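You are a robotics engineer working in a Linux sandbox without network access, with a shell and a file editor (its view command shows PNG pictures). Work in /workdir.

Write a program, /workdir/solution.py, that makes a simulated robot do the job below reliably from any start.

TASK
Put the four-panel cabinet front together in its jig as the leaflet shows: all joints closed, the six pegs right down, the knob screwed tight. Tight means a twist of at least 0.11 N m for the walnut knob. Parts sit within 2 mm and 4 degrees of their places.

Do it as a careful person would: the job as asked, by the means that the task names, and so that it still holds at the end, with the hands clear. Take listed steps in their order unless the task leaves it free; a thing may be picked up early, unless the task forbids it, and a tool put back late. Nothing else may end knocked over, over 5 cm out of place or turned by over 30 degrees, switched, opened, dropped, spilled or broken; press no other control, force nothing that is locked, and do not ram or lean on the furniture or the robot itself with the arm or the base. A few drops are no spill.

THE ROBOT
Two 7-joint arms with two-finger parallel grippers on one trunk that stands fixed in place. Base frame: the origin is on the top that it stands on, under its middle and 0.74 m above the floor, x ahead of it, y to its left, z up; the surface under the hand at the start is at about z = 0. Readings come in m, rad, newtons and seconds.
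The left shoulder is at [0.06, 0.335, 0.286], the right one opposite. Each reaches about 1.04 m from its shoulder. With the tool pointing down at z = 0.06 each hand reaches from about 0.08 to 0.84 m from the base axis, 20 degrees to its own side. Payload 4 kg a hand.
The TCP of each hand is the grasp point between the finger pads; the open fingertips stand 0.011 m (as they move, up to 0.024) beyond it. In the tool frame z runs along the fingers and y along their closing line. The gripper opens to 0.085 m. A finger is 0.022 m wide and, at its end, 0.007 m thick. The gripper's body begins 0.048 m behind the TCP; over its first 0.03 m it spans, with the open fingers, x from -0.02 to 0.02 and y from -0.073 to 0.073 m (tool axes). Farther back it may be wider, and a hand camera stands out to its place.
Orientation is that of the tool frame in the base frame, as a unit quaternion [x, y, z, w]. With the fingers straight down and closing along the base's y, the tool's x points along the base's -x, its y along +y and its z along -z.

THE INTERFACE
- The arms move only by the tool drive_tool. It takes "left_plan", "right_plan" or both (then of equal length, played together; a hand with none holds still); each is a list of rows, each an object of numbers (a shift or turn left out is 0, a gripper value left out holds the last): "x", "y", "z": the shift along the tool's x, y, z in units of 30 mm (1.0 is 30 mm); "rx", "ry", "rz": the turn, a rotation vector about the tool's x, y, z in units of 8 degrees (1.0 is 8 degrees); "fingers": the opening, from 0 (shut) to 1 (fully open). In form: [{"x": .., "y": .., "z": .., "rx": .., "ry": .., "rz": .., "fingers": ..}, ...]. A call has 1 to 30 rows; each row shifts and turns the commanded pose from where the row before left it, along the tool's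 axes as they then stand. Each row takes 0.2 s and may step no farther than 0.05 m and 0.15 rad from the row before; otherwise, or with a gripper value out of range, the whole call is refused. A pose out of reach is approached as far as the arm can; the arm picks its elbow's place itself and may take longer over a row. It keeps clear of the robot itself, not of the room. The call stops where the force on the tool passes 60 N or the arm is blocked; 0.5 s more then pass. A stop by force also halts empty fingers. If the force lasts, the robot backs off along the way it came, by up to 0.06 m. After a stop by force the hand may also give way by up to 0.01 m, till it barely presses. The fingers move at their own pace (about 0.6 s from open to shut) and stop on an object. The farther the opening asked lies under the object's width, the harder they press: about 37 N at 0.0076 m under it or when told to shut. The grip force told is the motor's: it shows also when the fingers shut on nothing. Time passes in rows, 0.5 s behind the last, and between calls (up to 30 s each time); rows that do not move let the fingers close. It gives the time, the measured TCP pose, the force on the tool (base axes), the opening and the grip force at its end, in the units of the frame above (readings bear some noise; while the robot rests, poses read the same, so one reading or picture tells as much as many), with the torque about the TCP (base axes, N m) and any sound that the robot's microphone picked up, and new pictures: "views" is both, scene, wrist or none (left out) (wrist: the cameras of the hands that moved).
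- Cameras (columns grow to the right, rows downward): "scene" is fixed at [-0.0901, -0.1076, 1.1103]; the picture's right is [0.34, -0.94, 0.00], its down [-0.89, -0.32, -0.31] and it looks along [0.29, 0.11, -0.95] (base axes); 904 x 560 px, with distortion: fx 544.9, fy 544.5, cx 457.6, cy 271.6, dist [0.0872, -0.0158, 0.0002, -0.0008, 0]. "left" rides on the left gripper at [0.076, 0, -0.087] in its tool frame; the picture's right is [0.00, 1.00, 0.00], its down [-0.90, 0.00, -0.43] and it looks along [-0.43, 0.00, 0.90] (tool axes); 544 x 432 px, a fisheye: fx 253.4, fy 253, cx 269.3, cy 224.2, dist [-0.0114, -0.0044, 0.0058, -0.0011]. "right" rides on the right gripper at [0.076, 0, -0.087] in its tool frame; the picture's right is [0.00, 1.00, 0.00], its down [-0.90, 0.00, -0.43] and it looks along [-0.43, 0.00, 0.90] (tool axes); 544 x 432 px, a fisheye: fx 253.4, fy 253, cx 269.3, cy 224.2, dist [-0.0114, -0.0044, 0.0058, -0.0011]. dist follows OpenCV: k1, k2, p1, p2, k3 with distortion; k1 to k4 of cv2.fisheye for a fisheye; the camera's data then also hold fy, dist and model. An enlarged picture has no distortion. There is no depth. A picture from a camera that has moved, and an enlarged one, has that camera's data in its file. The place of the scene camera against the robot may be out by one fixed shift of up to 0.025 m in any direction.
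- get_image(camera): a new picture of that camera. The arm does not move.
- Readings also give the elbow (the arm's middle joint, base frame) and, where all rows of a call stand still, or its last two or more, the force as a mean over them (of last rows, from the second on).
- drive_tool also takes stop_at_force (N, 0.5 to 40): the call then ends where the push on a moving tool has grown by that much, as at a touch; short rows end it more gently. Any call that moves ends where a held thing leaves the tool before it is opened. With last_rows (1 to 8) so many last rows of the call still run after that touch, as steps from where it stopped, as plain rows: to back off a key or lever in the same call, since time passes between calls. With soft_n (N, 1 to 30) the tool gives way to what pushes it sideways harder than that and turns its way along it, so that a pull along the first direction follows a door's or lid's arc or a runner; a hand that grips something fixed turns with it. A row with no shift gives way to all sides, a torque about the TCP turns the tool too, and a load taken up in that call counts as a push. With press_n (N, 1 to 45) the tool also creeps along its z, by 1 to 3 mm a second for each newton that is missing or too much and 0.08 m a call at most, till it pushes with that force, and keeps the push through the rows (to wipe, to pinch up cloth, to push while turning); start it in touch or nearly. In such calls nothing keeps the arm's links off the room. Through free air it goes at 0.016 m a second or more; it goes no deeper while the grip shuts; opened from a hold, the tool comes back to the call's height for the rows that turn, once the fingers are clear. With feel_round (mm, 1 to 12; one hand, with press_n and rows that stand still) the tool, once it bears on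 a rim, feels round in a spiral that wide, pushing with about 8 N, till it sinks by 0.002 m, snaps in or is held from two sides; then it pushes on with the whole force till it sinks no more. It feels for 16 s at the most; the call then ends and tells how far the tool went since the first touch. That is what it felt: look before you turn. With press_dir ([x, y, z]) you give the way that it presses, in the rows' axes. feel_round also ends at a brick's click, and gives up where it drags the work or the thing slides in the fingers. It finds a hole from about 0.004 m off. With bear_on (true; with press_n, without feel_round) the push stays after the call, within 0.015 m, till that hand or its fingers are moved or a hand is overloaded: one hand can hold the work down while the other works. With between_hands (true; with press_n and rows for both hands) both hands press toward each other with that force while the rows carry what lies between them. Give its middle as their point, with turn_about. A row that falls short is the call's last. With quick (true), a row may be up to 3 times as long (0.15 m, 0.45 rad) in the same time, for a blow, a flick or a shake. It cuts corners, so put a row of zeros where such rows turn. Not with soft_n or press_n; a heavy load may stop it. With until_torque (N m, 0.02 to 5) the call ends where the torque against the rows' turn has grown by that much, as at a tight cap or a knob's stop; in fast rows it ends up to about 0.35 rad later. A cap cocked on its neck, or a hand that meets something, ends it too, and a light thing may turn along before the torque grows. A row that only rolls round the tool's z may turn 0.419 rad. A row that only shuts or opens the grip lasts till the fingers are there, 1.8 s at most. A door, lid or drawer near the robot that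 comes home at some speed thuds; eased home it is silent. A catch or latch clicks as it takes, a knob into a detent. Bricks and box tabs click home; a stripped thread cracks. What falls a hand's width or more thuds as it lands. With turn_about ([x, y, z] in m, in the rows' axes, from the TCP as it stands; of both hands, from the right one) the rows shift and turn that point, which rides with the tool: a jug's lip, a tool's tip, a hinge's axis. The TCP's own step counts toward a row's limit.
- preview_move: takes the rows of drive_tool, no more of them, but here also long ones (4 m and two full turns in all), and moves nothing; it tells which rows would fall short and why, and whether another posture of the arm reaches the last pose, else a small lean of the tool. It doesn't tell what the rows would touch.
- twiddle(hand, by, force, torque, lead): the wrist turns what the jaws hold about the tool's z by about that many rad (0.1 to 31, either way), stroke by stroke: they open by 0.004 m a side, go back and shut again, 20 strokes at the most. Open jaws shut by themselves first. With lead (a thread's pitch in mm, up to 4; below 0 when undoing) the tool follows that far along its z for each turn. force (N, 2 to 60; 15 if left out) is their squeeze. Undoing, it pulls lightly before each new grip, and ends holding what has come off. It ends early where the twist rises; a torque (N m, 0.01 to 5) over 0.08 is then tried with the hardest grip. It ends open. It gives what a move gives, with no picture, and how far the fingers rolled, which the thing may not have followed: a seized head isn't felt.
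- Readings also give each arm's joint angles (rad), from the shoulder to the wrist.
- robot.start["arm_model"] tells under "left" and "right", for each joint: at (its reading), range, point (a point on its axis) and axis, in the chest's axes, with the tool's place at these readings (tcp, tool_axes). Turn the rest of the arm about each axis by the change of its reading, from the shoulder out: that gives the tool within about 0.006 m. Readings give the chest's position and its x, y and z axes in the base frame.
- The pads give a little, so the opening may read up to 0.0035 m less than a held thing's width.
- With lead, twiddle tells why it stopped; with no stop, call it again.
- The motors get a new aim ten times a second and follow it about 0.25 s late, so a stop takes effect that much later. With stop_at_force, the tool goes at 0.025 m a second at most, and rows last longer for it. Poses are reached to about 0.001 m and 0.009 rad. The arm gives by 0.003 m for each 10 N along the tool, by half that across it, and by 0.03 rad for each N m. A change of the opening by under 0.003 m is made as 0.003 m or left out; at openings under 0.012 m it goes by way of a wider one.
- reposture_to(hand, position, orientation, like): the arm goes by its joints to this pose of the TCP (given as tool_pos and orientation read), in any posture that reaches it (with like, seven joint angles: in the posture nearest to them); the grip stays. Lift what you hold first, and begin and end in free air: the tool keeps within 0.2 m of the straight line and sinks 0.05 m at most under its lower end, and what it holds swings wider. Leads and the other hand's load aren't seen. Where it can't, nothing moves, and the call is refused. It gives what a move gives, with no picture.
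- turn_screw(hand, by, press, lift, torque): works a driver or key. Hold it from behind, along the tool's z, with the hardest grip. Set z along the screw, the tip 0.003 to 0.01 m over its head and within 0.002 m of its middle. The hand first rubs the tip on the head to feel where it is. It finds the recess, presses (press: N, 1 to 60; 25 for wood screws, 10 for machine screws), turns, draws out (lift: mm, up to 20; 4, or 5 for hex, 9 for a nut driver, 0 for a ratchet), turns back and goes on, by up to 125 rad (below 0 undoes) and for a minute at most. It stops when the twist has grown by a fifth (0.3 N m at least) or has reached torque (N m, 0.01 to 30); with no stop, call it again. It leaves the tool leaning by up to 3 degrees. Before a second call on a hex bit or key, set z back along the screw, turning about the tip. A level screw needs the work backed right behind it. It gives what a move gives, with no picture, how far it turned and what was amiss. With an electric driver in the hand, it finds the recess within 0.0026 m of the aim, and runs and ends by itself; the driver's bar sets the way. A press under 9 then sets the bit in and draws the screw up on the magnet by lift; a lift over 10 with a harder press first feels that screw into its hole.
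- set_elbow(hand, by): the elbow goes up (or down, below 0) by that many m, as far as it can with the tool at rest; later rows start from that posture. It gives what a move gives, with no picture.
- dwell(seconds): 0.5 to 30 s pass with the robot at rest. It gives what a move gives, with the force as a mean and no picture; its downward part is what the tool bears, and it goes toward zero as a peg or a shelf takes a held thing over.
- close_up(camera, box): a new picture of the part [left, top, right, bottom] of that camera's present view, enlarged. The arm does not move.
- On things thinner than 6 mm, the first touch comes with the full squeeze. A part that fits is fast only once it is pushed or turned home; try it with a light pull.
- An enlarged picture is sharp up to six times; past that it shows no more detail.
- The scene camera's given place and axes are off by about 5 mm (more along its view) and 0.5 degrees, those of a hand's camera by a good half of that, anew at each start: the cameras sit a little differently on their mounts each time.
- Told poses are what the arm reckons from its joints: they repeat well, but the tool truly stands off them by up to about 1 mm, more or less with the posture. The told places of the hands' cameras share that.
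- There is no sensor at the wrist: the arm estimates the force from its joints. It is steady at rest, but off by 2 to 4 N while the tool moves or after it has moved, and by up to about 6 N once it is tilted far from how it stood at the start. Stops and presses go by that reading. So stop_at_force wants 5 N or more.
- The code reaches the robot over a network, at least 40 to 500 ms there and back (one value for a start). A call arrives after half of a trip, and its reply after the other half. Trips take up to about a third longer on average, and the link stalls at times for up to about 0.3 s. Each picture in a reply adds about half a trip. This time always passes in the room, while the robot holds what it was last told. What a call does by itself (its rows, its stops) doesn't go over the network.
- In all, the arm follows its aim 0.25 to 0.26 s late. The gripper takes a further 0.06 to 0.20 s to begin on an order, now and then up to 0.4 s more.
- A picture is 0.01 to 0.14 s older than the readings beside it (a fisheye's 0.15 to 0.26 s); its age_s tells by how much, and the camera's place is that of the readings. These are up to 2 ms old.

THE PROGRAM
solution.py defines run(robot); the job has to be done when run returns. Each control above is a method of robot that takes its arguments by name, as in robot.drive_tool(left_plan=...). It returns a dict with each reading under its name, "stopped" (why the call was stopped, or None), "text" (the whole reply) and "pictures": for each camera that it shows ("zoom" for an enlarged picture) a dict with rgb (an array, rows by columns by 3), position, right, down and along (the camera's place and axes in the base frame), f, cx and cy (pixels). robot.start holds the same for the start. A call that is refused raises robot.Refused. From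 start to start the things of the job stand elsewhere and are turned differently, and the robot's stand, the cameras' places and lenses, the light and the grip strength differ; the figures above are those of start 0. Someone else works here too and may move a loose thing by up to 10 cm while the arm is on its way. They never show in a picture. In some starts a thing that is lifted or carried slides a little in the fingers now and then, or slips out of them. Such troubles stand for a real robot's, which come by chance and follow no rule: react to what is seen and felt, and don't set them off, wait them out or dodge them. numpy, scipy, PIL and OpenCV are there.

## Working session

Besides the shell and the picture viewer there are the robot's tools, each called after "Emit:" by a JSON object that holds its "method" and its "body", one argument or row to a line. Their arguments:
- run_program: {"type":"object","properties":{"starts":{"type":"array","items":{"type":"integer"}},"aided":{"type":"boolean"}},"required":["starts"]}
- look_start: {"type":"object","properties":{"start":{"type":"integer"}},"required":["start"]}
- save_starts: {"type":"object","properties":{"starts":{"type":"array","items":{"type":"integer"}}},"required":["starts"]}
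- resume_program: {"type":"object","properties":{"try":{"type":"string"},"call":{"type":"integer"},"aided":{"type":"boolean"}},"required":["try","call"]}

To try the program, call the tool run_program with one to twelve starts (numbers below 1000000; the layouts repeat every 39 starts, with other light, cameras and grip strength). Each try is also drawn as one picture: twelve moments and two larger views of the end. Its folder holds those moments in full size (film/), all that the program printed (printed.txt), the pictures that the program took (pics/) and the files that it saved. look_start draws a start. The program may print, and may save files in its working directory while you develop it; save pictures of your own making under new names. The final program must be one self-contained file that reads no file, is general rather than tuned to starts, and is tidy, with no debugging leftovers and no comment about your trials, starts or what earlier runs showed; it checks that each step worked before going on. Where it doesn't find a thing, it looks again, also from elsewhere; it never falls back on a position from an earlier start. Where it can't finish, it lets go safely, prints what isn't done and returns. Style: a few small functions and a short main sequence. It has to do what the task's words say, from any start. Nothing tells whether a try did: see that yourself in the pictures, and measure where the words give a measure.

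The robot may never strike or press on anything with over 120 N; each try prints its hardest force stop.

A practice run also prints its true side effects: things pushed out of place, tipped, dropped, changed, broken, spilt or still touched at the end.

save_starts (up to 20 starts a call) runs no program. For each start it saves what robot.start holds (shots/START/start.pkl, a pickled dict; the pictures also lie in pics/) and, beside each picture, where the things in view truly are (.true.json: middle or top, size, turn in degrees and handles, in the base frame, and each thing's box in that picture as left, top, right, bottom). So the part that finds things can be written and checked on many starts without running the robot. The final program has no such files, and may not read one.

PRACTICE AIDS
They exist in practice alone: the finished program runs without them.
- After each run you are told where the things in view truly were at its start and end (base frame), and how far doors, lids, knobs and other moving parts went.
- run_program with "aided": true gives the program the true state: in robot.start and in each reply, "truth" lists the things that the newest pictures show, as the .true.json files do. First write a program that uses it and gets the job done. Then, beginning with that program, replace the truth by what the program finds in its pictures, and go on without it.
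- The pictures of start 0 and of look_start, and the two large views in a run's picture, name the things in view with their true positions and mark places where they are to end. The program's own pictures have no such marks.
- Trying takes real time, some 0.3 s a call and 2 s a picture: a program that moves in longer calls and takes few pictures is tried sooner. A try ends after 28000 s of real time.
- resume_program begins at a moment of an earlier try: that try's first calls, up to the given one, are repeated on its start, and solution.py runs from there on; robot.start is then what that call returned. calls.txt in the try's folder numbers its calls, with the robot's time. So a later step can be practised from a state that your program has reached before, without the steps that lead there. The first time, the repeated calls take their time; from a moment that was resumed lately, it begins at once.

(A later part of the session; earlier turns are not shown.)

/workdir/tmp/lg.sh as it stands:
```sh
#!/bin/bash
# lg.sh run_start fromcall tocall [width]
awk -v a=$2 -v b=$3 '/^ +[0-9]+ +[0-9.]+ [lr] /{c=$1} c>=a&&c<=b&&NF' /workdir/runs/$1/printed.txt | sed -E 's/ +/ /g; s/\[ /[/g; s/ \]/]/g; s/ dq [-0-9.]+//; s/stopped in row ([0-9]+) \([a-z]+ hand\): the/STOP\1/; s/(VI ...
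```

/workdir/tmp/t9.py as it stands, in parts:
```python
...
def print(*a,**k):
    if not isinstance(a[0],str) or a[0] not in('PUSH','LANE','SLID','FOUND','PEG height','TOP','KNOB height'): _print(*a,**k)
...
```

View /workdir/tmp/a.jpg

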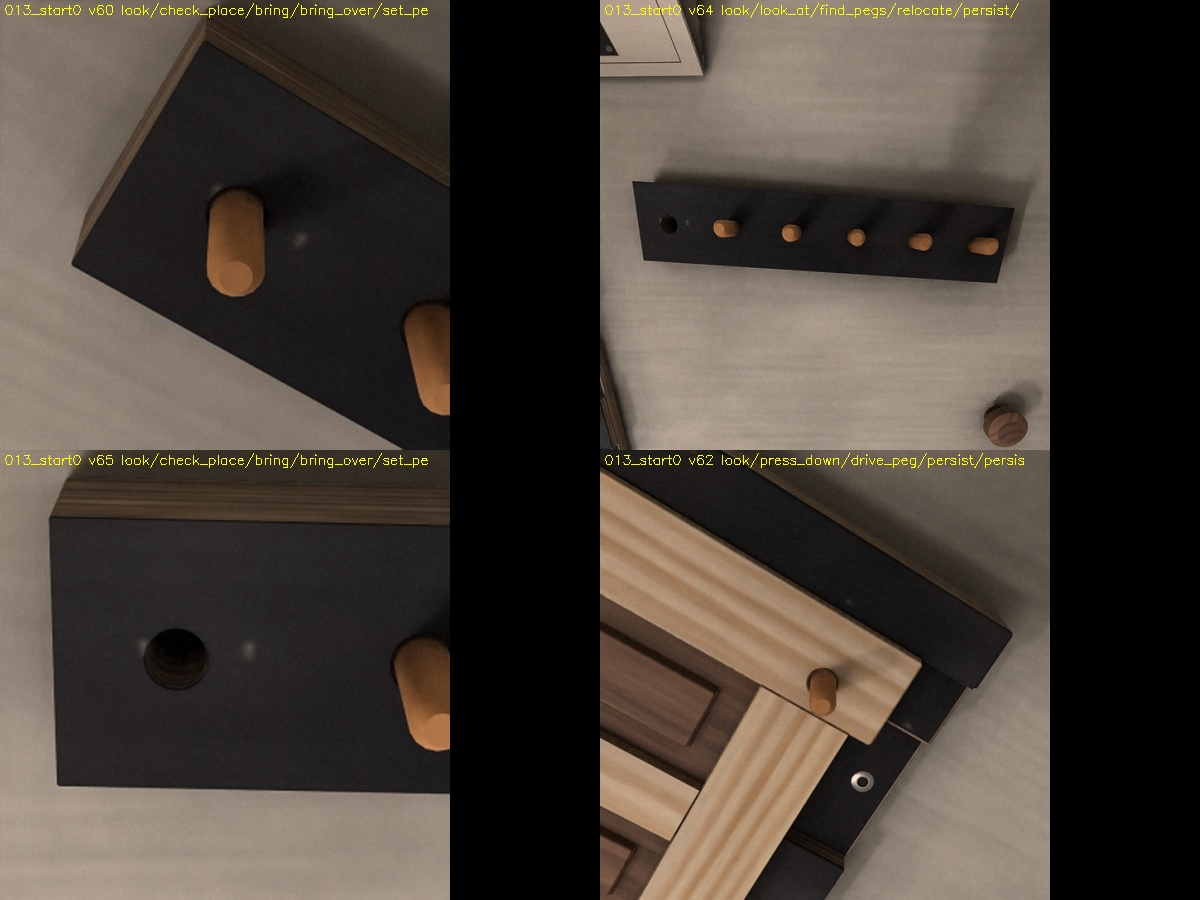

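View /workdir/tmp/b.jpg

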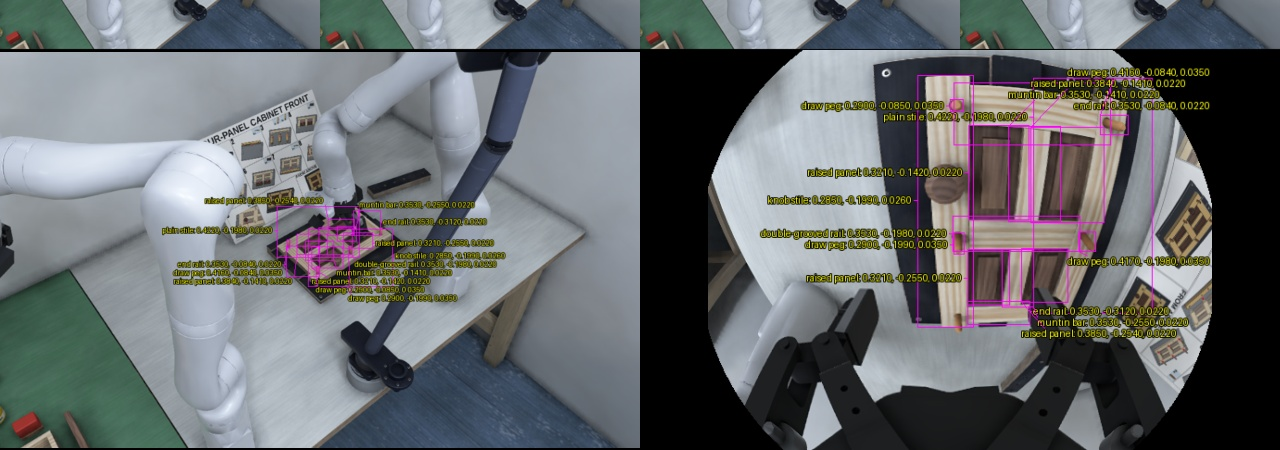

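```bash
cd /workdir && for s in 0 5 7 10 13 14 16 18 22 24 30 36; do echo "== $s"; grep -E "^(SLID|PUSH|REAR|LANE)|TRUE|feel +slide_in" runs/013_start$s/printed.txt | python3 -c "
import sys,re
out=''
for l in sys.stdin:
    l=re.sub(r' +',' ',l.strip()).replace('[ ','[').replace(' ]',']')
    if 'slide_in' in l:
        m=re.search(r'stopped in row (\d+)',l);t=l.split();stop=f'c{t[0]}{t[2]}'+(f' STOP{m[1]}/'+re.search(r' n ?(\d+)',l)[1] if m else '')
    elif l.startswith('LANE'): lane=l[l.index('['):]
    elif l.startswith('SLID'): out+='\n'+l[5:]+' '+stop+' L'+lane
    elif l.startswith('PUSH'): out+=' P'+l.split()[-1]
    elif l.startswith('REAR'): out+=' R'+l.split()[-2]+'('+l.split()[-3]+')'
    else: out+=' T'+l.split()[-1]
print('\n'.join(o for o in out.split('\n') if o.startswith(('muntin','panel')) and (o.startswith('muntin') or 'STOP' in o or o.count(' P')>1)))
"; done
```

```text
== 0
muntin [-14.94 56.79 14.18] c199l STOP20/26 L[114.68 0.85]
muntin [13.86 57.15 12.08] c206l L[114.98 0.25] P-0.12 R-0.02(50.9) T0.3
muntin [14.89 -56.12 12.68] c228l L[-112.63 0.55] P1.35 R0.8(58.0) T1.3
== 5
muntin [15.57 56.56 13.98] c199r L[114.03 -0.53] P1.71 R2.2(51.2) T1.3
muntin [-14.62 -58.37 14.68] c221r STOP21/26 L[-0.08 -115.46]
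muntin [13.73 -57.6 12.38] c228r L[-0.23 -115.31] P-1.2 R-0.6(34.6) T-1.7
panel [-13.47 -60.84 16.03] c274l L[2.54 -113.6] P1.93 R-4.0(22.2) T-3.7 P2.02 R-4.1(25.2) T-3.7 P2.63 R-2.8(25.4) T-2.7 P1.85 R-3.3(24.6) T-2.7 P2.63 R-2.9(26.7) T-2.7
== 7
muntin [16.16 56.53 14.48] c197r L[-2.62 113.92] P1.67 R1.7(51.8) T1.3
muntin [-14.42 -57.29 14.88] c220r STOP21/26 L[-1.87 -114.77]
muntin [13.43 -56.5 12.68] c227r L[-0.22 -115.67] P-0.95 R0.45(37.7) T-0.7
== 10
panel [-56.95 -56.36 13.43] c204r STOP7/38 L[-113.77 4.68]
panel [-55.74 -57.87 11.93] c210r STOP9/39 L[-114.37 4.98]
panel [-56.49 -57.37 12.53] c216r STOP9/40 L[-114.22 -2.99]
panel [-55.78 -57.32 12.23] c222r STOP9/40 L[-114.66 4.98]
panel [-56.51 -57.35 12.13] c228r STOP10/40 L[-114.81 4.98]
== 13
muntin [14.59 57.14 13.28] c223r L[-1.99 113.54] P0.2 R0.4(48.1) T0.3
muntin [14.37 -56.89 12.38] c253r L[-116.44 -2.44] P1.66 R1.4(49.2) T0.3
== 14
muntin [-15.19 59.47 13.58] c203r STOP21/27 L[113.51 -0.58]
muntin [14.27 55.65 12.08] c210r L[115.16 -1.63] P-0.54 R-0.44(42.4) T-0.7
muntin [-13.96 -59.62 12.98] c233r STOP22/27 L[-0.73 -114.93]
muntin [-15.5 -57.59 12.38] c239r STOP30/37 L[0.32 -115.08]
muntin [13.78 -56.5 11.78] c246r L[0.32 -114.93] P0.58 R0.4(46.0) T0.3
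== 16
panel [47.16 -57.21 12.83] c180l L[1.11 -112.08] P-1.42 R-2.12(27.7) T-1.7 P0.05 R0.5(24.6) T0.3
muntin [13.88 56.42 12.78] c210r L[0.14 114.07] P-0.89 R-1.09(41.7) T-1.7
muntin [12.98 -57. 14.58] c238l L[1.41 -113.43] P-1.32 R-3.82(42.1) T-0.7 P1.06 R1.5(58.4) T0.3
== 18
muntin [16.55 57.08 14.98] c198r L[-1.95 110.76] P2.07 R2.0(60.4) T1.3
muntin [-19.08 -56.45 12.18] c221r STOP20/27 L[-3.75 -114.94]
muntin [13.73 -57.33 12.28] c232r L[-1.2 -115.7] P-0.11 R0.49(36.9) T0.3
== 22
panel [-35.3 -56.17 13.73] c175l STOP15/38 L[-3.98 -114.93]
muntin [13.35 55.99 12.78] c207r L[-0.87 111.14] P-1.54 R-2.14(39.3) T-2.7 P-1.22 R-0.52(43.5) T-1.7
muntin [14.04 -56.07 12.58] c238l L[-2.03 -114.47] P-0.22 R-0.42(63.5) T0.3
== 24
muntin [15.72 58.25 16.08] c201r L[114.51 -0.26] P1.14 R1.3(64.9) T0.3
muntin [-13.52 -56.61 16.98] c224r STOP21/26 L[0.49 -114.04]
muntin [-14.51 -57.44 12.08] c231r STOP30/37 L[0.19 -115.24]
muntin [-14.19 -58.1 12.18] c237r STOP30/36 L[0.19 -115.84]
muntin [14.53 -56.67 12.18] c244r L[0.19 -115.99] P0.06 R0.6(57.5) T-0.7
== 30
muntin [13.82 57.08 13.48] c223r L[-1.15 112.59] P-0.68 R-0.48(44.6) T-0.7
muntin [11.56 -54.97 12.28] c246l L[-0.39 -113.75] P-2.64 R-4.34(60.9) T-2.7 P-2.27 R-3.17(58.3) T-1.7 P-2.35 R-3.15(60.4) T-1.7 P-2.6 R-3.4(63.7) T-1.7 P-1.98 R-2.68(59.6) T-1.7
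== 36
muntin [16.67 55.86 14.18] c196r L[-1.2 113.84] P1.87 R1.0(42.3) T1.3
muntin [16.46 -58.85 14.38] c219r L[-116.69 -2.24] P2.12 R2.1(48.0) T1.3
```

```bash
cd /workdir && grep -v '^ *$' runs/013_start18/printed.txt | tail -32 | cut -c1-190 | grep -v '\^\^'; tmp/lg.sh 013_start24 276 290; grep -hE "^LANE (end|mid|knob)" runs/013_start*/printed.txt | python3 -c "
import sys,re,numpy as np
for l in sys.stdin:
    v=np.array(l[l.index('[')+1:l.index(']')].split(),float);print(l[5],(v-np.round(v/114)*114).round(1),end=';')"
```

```text
  File "solution.py", line 1048, in shift
    bring(bench, part, hold, goal)
  File "solution.py", line 1038, in bring
    hover(bench, part, hold, [part.frame])
  File "solution.py", line 964, in hover
    travel(bench, hold.arm, above, work, hold.opening, bench.things(but=part))
  File "solution.py", line 415, in travel
    park(bench, bench.other(arm))
  File "solution.py", line 410, in park
    move(bench, arm, rest_pose(bench, arm))
  File "solution.py", line 396, in move
    arrived = arm.drive(poses, *fingers)
  File "solution.py", line 1440, in _dr
    ok = _drive(self, poses, *opening, **k)
  File "solution.py", line 223, in drive
    self.read(self.robot.drive_tool(**{self.name + '_plan': rows[first:first + 30]}, **options))
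  File "solution.py", line 1420, in g
    r = f(**k)
Refused: row 1 steps farther than a row can; nothing moved
END clock 586.5 calls 273 cpu 26.255728111
 277 642.3 r move travel n76 to [185.6 -267.6 96.3] err [-2.6 2.2 0.57] [-0. -3. -9.] w 85.1 F [1.4 2.7 -0.9] 
 VIEW 58 check_place
 MEASURE v58 panel True moved [-5.3 -0.08] 1.6 jig [-132.41 -344.75] 89.8 | raised panel off [-1.3 1.92] -179.4 z [0.0, 0.019] tilt 0
 279 644.4 r come_down take n 2 to [177.8 -326. 50.8] err [-2. 8.15 5.43] [-2. -5. -20.] w 62.3 F [1.2 2.7 -1.2] 
 280 646.5 r feel come_down n 6 to [177.8 -326. 24.8] err [-1.5 8.55 5.43] [-0. -7. -20.] w 62.3 F [0. 2.4 -0.9] 
 281 648.4 r take bring n 1 to [177.8 -326. 24.8] err [-1.5 8.55 5.63] [-0. -7. -14.] w 52.9 F [0.2 2.5 -0.3] 
 282 650.5 r go bring n 5 to [178.2 -267.6 96.3] err [-1.46 8.94 5.77] [-0. -7. -14.] w 52.9 F [1.9 2.1 -2.1] 
 284 652.6 r go set_aside n 3 to [178.2 -267.6 150.] err [-1.56 8.54 5.6] [1. -5. -15.] w 52.9 F [-0.1 3.4 -1.6] 
 285 655.3 r move travel n14 to [225.2 2.7 96.3] err [-104.99 -198.12 65.87] [-90. 161. 949.] w 0.0 F [0.2 2.4 -1.4] STOP6 held thing left the tool;
 286 657.8 r let_go clear_han n 4 to [158. -142. 222.7] err [-0.01 0.16 0.28] [0. 0. 0.] w 85.1 F [-0.1 2.7 -2.2] 
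the right arm was stopped on its way: STOP6 held thing left the tool; the commanded pose is now the measured one; trying again
 287 660.5 r move travel n 6 to [178.2 -267.6 96.3] err [0.14 0.24 -0.03] [-3. 3. 5.] w 85.1 F [0.7 3.6 -1.9] 
 VIEW 59 check_place
 MEASURE v59 panel False moved [0. 0.] 0.0 jig [-132.41 -344.75] 89.8 | raised panel off [90.7 -110.08] 176.6 z [0.0, 0.019] tilt 0
the panel is not where it was thought to be; trying again
 289 677.6 r REPOSTURE [0.57 1.02 -0.92 2.23 0.7 1.42 2.53] -> [1.57 0.51 0.5 2.23 0.19 1.28 -2.73] got [1.58 0.51 0.5 2.23 0.19 1.28 -2.73] 
 290 681.6 r REPOSTURE [1.58 0.51 0.5 2.23 0.19 1.28 -2.73] -> [0.5 -0.44 0. 2.06 0. 1.53 -2.06] got [0.44 -0.44 -0.02 2.05 -0.01 1.53 -2.03] 
m [-0.7];e [0.];e [0.];k [-1.6  0.7  0.4];m [-0.1];e [-0.2];e [0.2];m [0.];e [0.2];e [0.7];k [-0.9 -1.4  0.6];m [0.];e [0.7];e [0.1];k [ 0.9 -0.3 -0.6];m [0.2];e [0.2];e [1.];k [ 1.3 -0.6  1.5];m [-0.2];e [-0.5];e [-0.8];m [-0.2];e [-0.7];e [0.2];k [ 0.4  0.8 -0.9];m [-0.1];e [0.3];e [0.2];k [-0.8 -2.8 -2.1];m [-1.3];e [-1.2];e [-0.3];m [-0.6];e [-0.1];e [-0.6];m [-0.2];e [-0.5];e [-0.7];m [-0.6];e [-0.4];e [-0.6];k [-1.6 -1.4 -0.5];
```

```bash
cd /workdir && tmp/lg.sh 013_start16 238 242;  tmp/lg.sh 013_start16 276 284; tmp/lg.sh 013_start16 376 402 150| grep -v MEASURE
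```

```text
 238 506.9 l feel slide_in n27 to [325.9 -254.1 39.3] err [-1.14 0.03 2.58] [-1. -4. -3.] w 21.5 F [-1.8 0.8 -2.] 
 239 509.2 l let_go slide_in n 4 to [325.9 -254.1 139.3] err [-2.44 0.23 2.18] [-1. 1. -3.] w 85.1 F [0.1 0.4 -0.6] 
SLID muntin [12.98 -57. 14.58]
 240 510.1 l move travel n 1 to [296.6 -255.3 139.1] err [-2.12 0.99 2.07] [-1. -1. 0.] w 85.1 F [-0.2 1.3 0.4] 
 241 511.1 l come_down push_home n 2 to [296.6 -255.3 65.1] err [-1.82 -0.41 2.47] [-0. -0. 0.] w 0.0 F [-0.1 -0.4 -1.1] 
 242 512.9 l feel come_down n 6 to [296.6 -255.3 39.1] err [-1.62 0.09 1.27] [-0. 3. 0.] w 0.0 F [0.1 -0.4 0.3] 
 277 589.0 r REPOSTURE [0.04 0.38 -0.76 2.14 0.39 0.75 0.52] -> [0.64 0.12 0. 2. 0. 1.02 0.94] got [0.6 0.12 -0.04 2. 0. 1.02 0.94] 
 278 600.2 r REPOSTURE [0.6 0.12 -0.04 2. 0. 1.02 0.94] -> [0.97 0.51 0.5 2.21 0.25 1.26 -2.7] got [0.99 0.52 0.53 2.21 0.24 1.25 -2.68] 
 279 616.9 r REPOSTURE [0.99 0.52 0.53 2.21 0.24 1.25 -2.68] -> [0.24 0.82 -0.49 2.23 0.61 1.23 2.89] got [0.22 0.83 -0.52 2.22 0.62 1.24 2.86] 
 280 617.7 r move travel n 1 to [214.2 -352.5 96.3] err [0.38 -0.57 -0.03] [-3. -2. -4.] w 85.1 F [1.2 0.4 3.4] 
 VIEW 56 check_place
 MEASURE v56 panel True moved [-3.15 -1.76] 0.4 jig [-139.02 -219.78] 60.1 | raised panel off [0.85 1.24] 179.4 z [0.0, 0.019] tilt 0
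 282 618.9 r come_down take n 2 to [181.8 -404.7 50.8] err [-0.42 -0.57 0.33] [-5. -1. -2.] w 62.5 F [1.2 0.4 3.4] 
 283 620.7 r feel come_down n 6 to [181.8 -404.7 24.8] err [0.08 -0.07 -0.37] [-3. -2. -0.] w 62.5 F [2.6 -0.3 3.6] 
 284 622.4 r take bring n 1 to [181.8 -404.7 24.8] err [0.08 -0.07 -0.17] [-1. -2. -1.] w 52.5 F [2.7 -0.3 3.7] 
 377 803.0 r come_down take n 2 to [436.3 -511.4 84.9] err [-2.08 -0.94 0.35] [-1. 10. 1.] w 18.1 F [-0.2 -0.9 0.] 
 378 804.8 r feel come_down n 6 to [436.3 -511.4 58.9] err [-1.78 -0.64 0.05] [-1. 10. 1.] w 18.1 F [-0.7 0. 0.2] 
 379 805.8 r take bring n 1 to [436.3 -511.4 58.9] err [-1.88 -0.54 0.05] [-8. 5. 1.] w 8.1 F [0.2 -1.5 1.1] 
 380 808.1 r go bring n 5 to [436.3 -511.4 158.9] err [-1.48 -0.04 -0.55] [-1. 10. -1.] w 8.1 F [-0.2 -0.2 0.7] 
 381 811.6 r move travel n17 to [417.7 -84.2 164.9] err [26.05 -54.45 -5.05] [-12. 15. -96.] w 0.0 F [0.9 -0.8 0.3] STOP15 held thing left the tool
 382 813.9 r let_go clear_han n 4 to [445. -137.7 259.9] err [-0.18 -0.26 0.11] [-1. 4. 2.] w 84.7 F [1.8 0.6 0.] 
the fallen peg slipped out of the fingers; trying again
 383 814.9 r move travel n 2 to [377.8 -176.7 253.] err [0.09 0.2 0.3] [1. -2. 3.] w 85.1 F [1.3 0.9 -1.5] 
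 VIEW 70 look_at
 385 818.8 r move travel n 4 to [487.7 -164. 124.6] err [-0.61 -0.12 1.11] [-1. -1. 0.] w 84.7 F [-0.6 -0.5 0.8] 
 VIEW 71 check_place
 387 820.5 r come_down take n 2 to [506.2 -165.7 52.2] err [-0.86 -0.07 1.19] [1. -1. 3.] w 18.5 F [0.6 -0.5 -1.4] 
 388 822.3 r feel come_down n 6 to [506.2 -165.7 26.2] err [-0.16 0.33 1.49] [1. -1. 3.] w 18.1 F [0.1 0.4 1.7] 
 389 823.3 r take bring n 1 to [506.2 -165.7 26.2] err [-0.16 0.33 1.39] [1. -1. 3.] w 8.1 F [0.1 0.4 1.7] 
 390 825.7 r go bring n 5 to [490.9 -167.4 124.6] err [-0.46 0.16 1.21] [1. -1. 3.] w 8.1 F [-0.2 -0.8 -0.6] 
 391 834.2 r REPOSTURE [0.64 0.47 0.33 1.96 -0.19 0.54 -0.1] -> [1.11 0.29 0. 2.26 0.13 0.78 -2.78] got [1.13 0.29 0.04 2.27 0.12 0.77 -2.76] 
 392 835.0 r move travel n 1 to [191.4 -130.5 124.6] err [0.3 -0.19 -0.69] [-0. -3. 3.] w 8.1 F [0.8 0.8 -0.2] 
 393 836.4 r go set_down n 4 to [191.4 -145.9 48.2] err [-0. 0.4 -0.61] [-0. -3. 3.] w 8.1 F [0.4 -1.2 0.1] 
 394 838.0 r feel set_down n 5 to [191.4 -145.9 26.2] err [0.3 0.3 1.09] [-0. -3. 3.] w 8.1 F [1.7 0.7 7.7] 
 395 840.5 r let_go set_down n 4 to [191.4 -130.5 124.6] err [-0.4 -0.49 -0.19] [-0. -3. -1.] w 84.7 F [-0.3 -0.4 0.2] 
 396 846.0 r move travel n24 to [191.4 -81.6 103.5] err [0.6 0.22 -0.54] [-3. 6. 4.] w 84.7 F [0.9 -0.9 4.1] 
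 VIEW 72 check_place
 398 847.7 r come_down take n 2 to [191.4 -135.4 51.2] err [0.2 -0.26 -0.31] [2. -2. 2.] w 18.1 F [-0.5 -1.5 2.8] 
 399 849.5 r feel come_down n 6 to [191.4 -135.4 25.2] err [0.4 -0.46 -0.21] [0. -1. 2.] w 18.1 F [0.4 -0.2 5.9] 
 400 850.6 r take bring n 1 to [191.4 -135.4 25.2] err [0.1 -0.16 -0.21] [-3. -1. 1.] w 8.1 F [-0.7 -1. 6.7] 
 401 852.2 r go bring n 5 to [191.4 -83.1 103.5] err [-0.4 0.02 -0.54] [0. -1. 2.] w 8.1 F [-0.5 -1.1 1.2] 
 402 862.2 r REPOSTURE [0.93 0.91 -0.59 1.71 0.49 1.52 -0.21] -> [-0.13 0.57 0. 2.13 -1.07 0.93 2.58] got [-0.16 0.57 -0.04 2.13 -1.05 0.91 2.57] 
```

```bash
cd /workdir && tmp/lg.sh 013_start18 265 274 | head -14; tmp/lg.sh 013_start18 221 228; tmp/lg.sh 013_start36 251 260;  tmp/lg.sh 013_start13 242 250
```

```text
 265 575.6 l move travel n10 to [167.7 -268.8 108.9] err [-3.13 1.26 0.96] [-2. -6. -2.] w 85.3 F [1.3 1.6 2.7] 
 VIEW 57 check_place
 MEASURE v57 panel True moved [-2.39 -0.76] 0.4 jig [-136.99 -359.06] 96.3 | raised panel off [1.61 1.24] -179.6 z [0.0, 0.019] tilt 0
 267 577.4 l come_down take n 2 to [170. -316.9 52.3] err [-4.14 26.26 30.35] [-4. -6. -11.] w 63.1 F [0.9 0.9 2.3] 
 268 579.4 l feel come_down n 6 to [170. -316.9 26.3] err [-3.64 27.06 30.05] [-4. -6. -11.] w 63.1 F [0.1 1.3 2.2] 
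 269 581.0 l take bring n 1 to [170. -316.9 26.3] err [-3.84 26.86 29.85] [-4. -6. -11.] w 0.0 F [0.1 1.3 2.1] 
 270 583.5 l let_go clear_han n 4 to [164.8 -269.6 108.9] err [-3.96 27.39 29.86] [-4. -3. -11.] w 84.8 F [0.2 0.8 1.7] 
the panel was not between the fingers; trying again
 271 586.5 l move travel n 9 to [212.7 -291.8 253.] err [-4.71 27.57 30.5] [1. -6. -12.] w 84.8 F [-1. 0.8 -0.2] 
 VIEW 58 look_at
Traceback (most recent call last):
 File "solution.py", line 1481, in run
 _run(Proxy(robot))
 ~~~~^^^^^^^^^^^^^^
SLID muntin [-19.08 -56.45 12.18]
the muntin caught on its way in; trying again
 VIEW 50 check_place
 MEASURE v50 muntin False moved [0. 0.] 0.0 jig [-18.7 -59.03] 89.6 | muntin bar off [0.45 -1.54] -0.3 z [0.012, 0.032] tilt 0
the muntin is not where it was thought to be; trying again
 224 480.2 r move travel n 5 to [254.3 -123.5 265.] err [-0.75 0.14 0.6] [-6. -10. 4.] w 84.8 F [-0.3 0.5 -0.2] 
 VIEW 51 look_at
 226 483.4 r move travel n 4 to [294. -54. 139.3] err [-1.3 -0.2 -0.62] [-10. -4. 4.] w 84.8 F [-0.7 1.2 -0.1] 
 VIEW 52 check_place
 MEASURE v52 muntin True moved [-1.52 -3.19] 1.4 jig [-18.67 -58.67] 89.3 | muntin bar off [0.48 -1.19] -0.6 z [0.012, 0.032] tilt 0
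LANE muntin [-1.2 -115.7]
 228 485.8 r come_down take n 2 to [292.5 -57.2 65.3] err [-0.58 -0.81 -0.02] [-4. -1. 4.] w 32.3 F [-0.7 0.1 0.9] 
 251 502.3 l move park n25 to [380. 560. 400.] err [-1.8 0.9 -0.1] [0. -9. -1.] w 84.8 F [-1.6 -0.5 -0.3] 
 252 505.2 r move travel n11 to [213.4 -425.4 111.4] err [-0. -1.75 0.84] [2. -7. -6.] w 84.8 F [1. -0.7 2.7] 
 253 506.7 r come_down nudge n 2 to [165.9 -423.8 54.7] err [0.54 -0.61 0.73] [1. -7. -4.] w 0.0 F [2.2 -0.2 1.8] 
 254 508.5 r feel come_down n 6 to [165.9 -423.8 28.7] err [1.24 -1.31 0.73] [1. -7. -4.] w 0.0 F [2.4 0.7 2.] 
 255 511.3 r feel nudge n11 to [167.6 -373.8 28.7] err [1.49 -2.18 0.93] [1. -7. -4.] w 0.0 F [1.3 -1.3 2.2] 
 256 513.2 r let_go nudge n 4 to [215.1 -375.5 111.4] err [0.95 -1.92 2.24] [1. -8. -4.] w 85.2 F [-0.3 -1.5 -0.1] 
the panel had to be pushed within reach; trying again
 257 516.6 r move travel n14 to [154.7 -230.8 253.] err [-0.24 -2.87 0.7] [-1. -16. -6.] w 85.2 F [-0.2 -2.5 0.4] 
 VIEW 54 look_at
no hand can get at the panel; trying again
no hand can get at the panel; trying again
no hand can get at the panel; trying again
Not done, because no hand can get at the panel. Not fitted: knob stile, panel, knob, peg, peg, peg, peg, peg, peg.
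END clock 516.6 calls 258 cpu 50.777066267
 242 495.4 r take bring n 1 to [412.5 -212.9 29.1] err [0.16 -0.29 0.21] [-2. 3. -7.] w 22.1 F [-0.3 0.3 2.5] 
 243 497.2 r go bring n 5 to [412.7 -197.5 127.5] err [0.35 0.02 0.33] [-0. 1. -7.] w 22.1 F [-1.1 -0.4 1.] 
 244 499.3 r move travel n 7 to [261.5 -9. 139.5] err [0.5 1.33 -0.67] [-5. 1. -5.] w 22.1 F [0.3 0.1 -1.1] 
 245 500.8 r go set_down n 4 to [261.5 -24.4 63.1] err [1.5 0.91 -0.69] [-2. 1. -7.] w 22.1 F [-0.5 0.4 0.7] 
 246 502.5 r feel set_down n 5 to [261.5 -24.4 41.1] err [1.2 -0.29 0.11] [-5. 1. -5.] w 22.1 F [-1. 1.2 5.1] 
 247 504.7 r let_go set_down n 4 to [261.5 -9. 139.5] err [0.9 0.43 0.03] [-3. 5. -3.] w 84.8 F [-0.2 0.1 1.3] 
 248 505.8 r move travel n 2 to [261.5 -54.4 139.3] err [1.11 0.16 0.28] [-7. 1. 0.] w 84.8 F [0.3 1.3 2.] 
 VIEW 55 check_place
 MEASURE v55 muntin True moved [0.54 -0.2] -0.9 jig [-49.46 -57.2] 89.1 | muntin bar off [0.03 -1.56] -179.9 z [0.012, 0.032] tilt 0
LANE muntin [-116.44 -2.44]
 250 507.9 r come_down take n 2 to [262. -54.6 65.3] err [0.67 0.46 0.08] [-4. 1. -2.] w 32.3 F [0.9 -0.7 1.8] 
```

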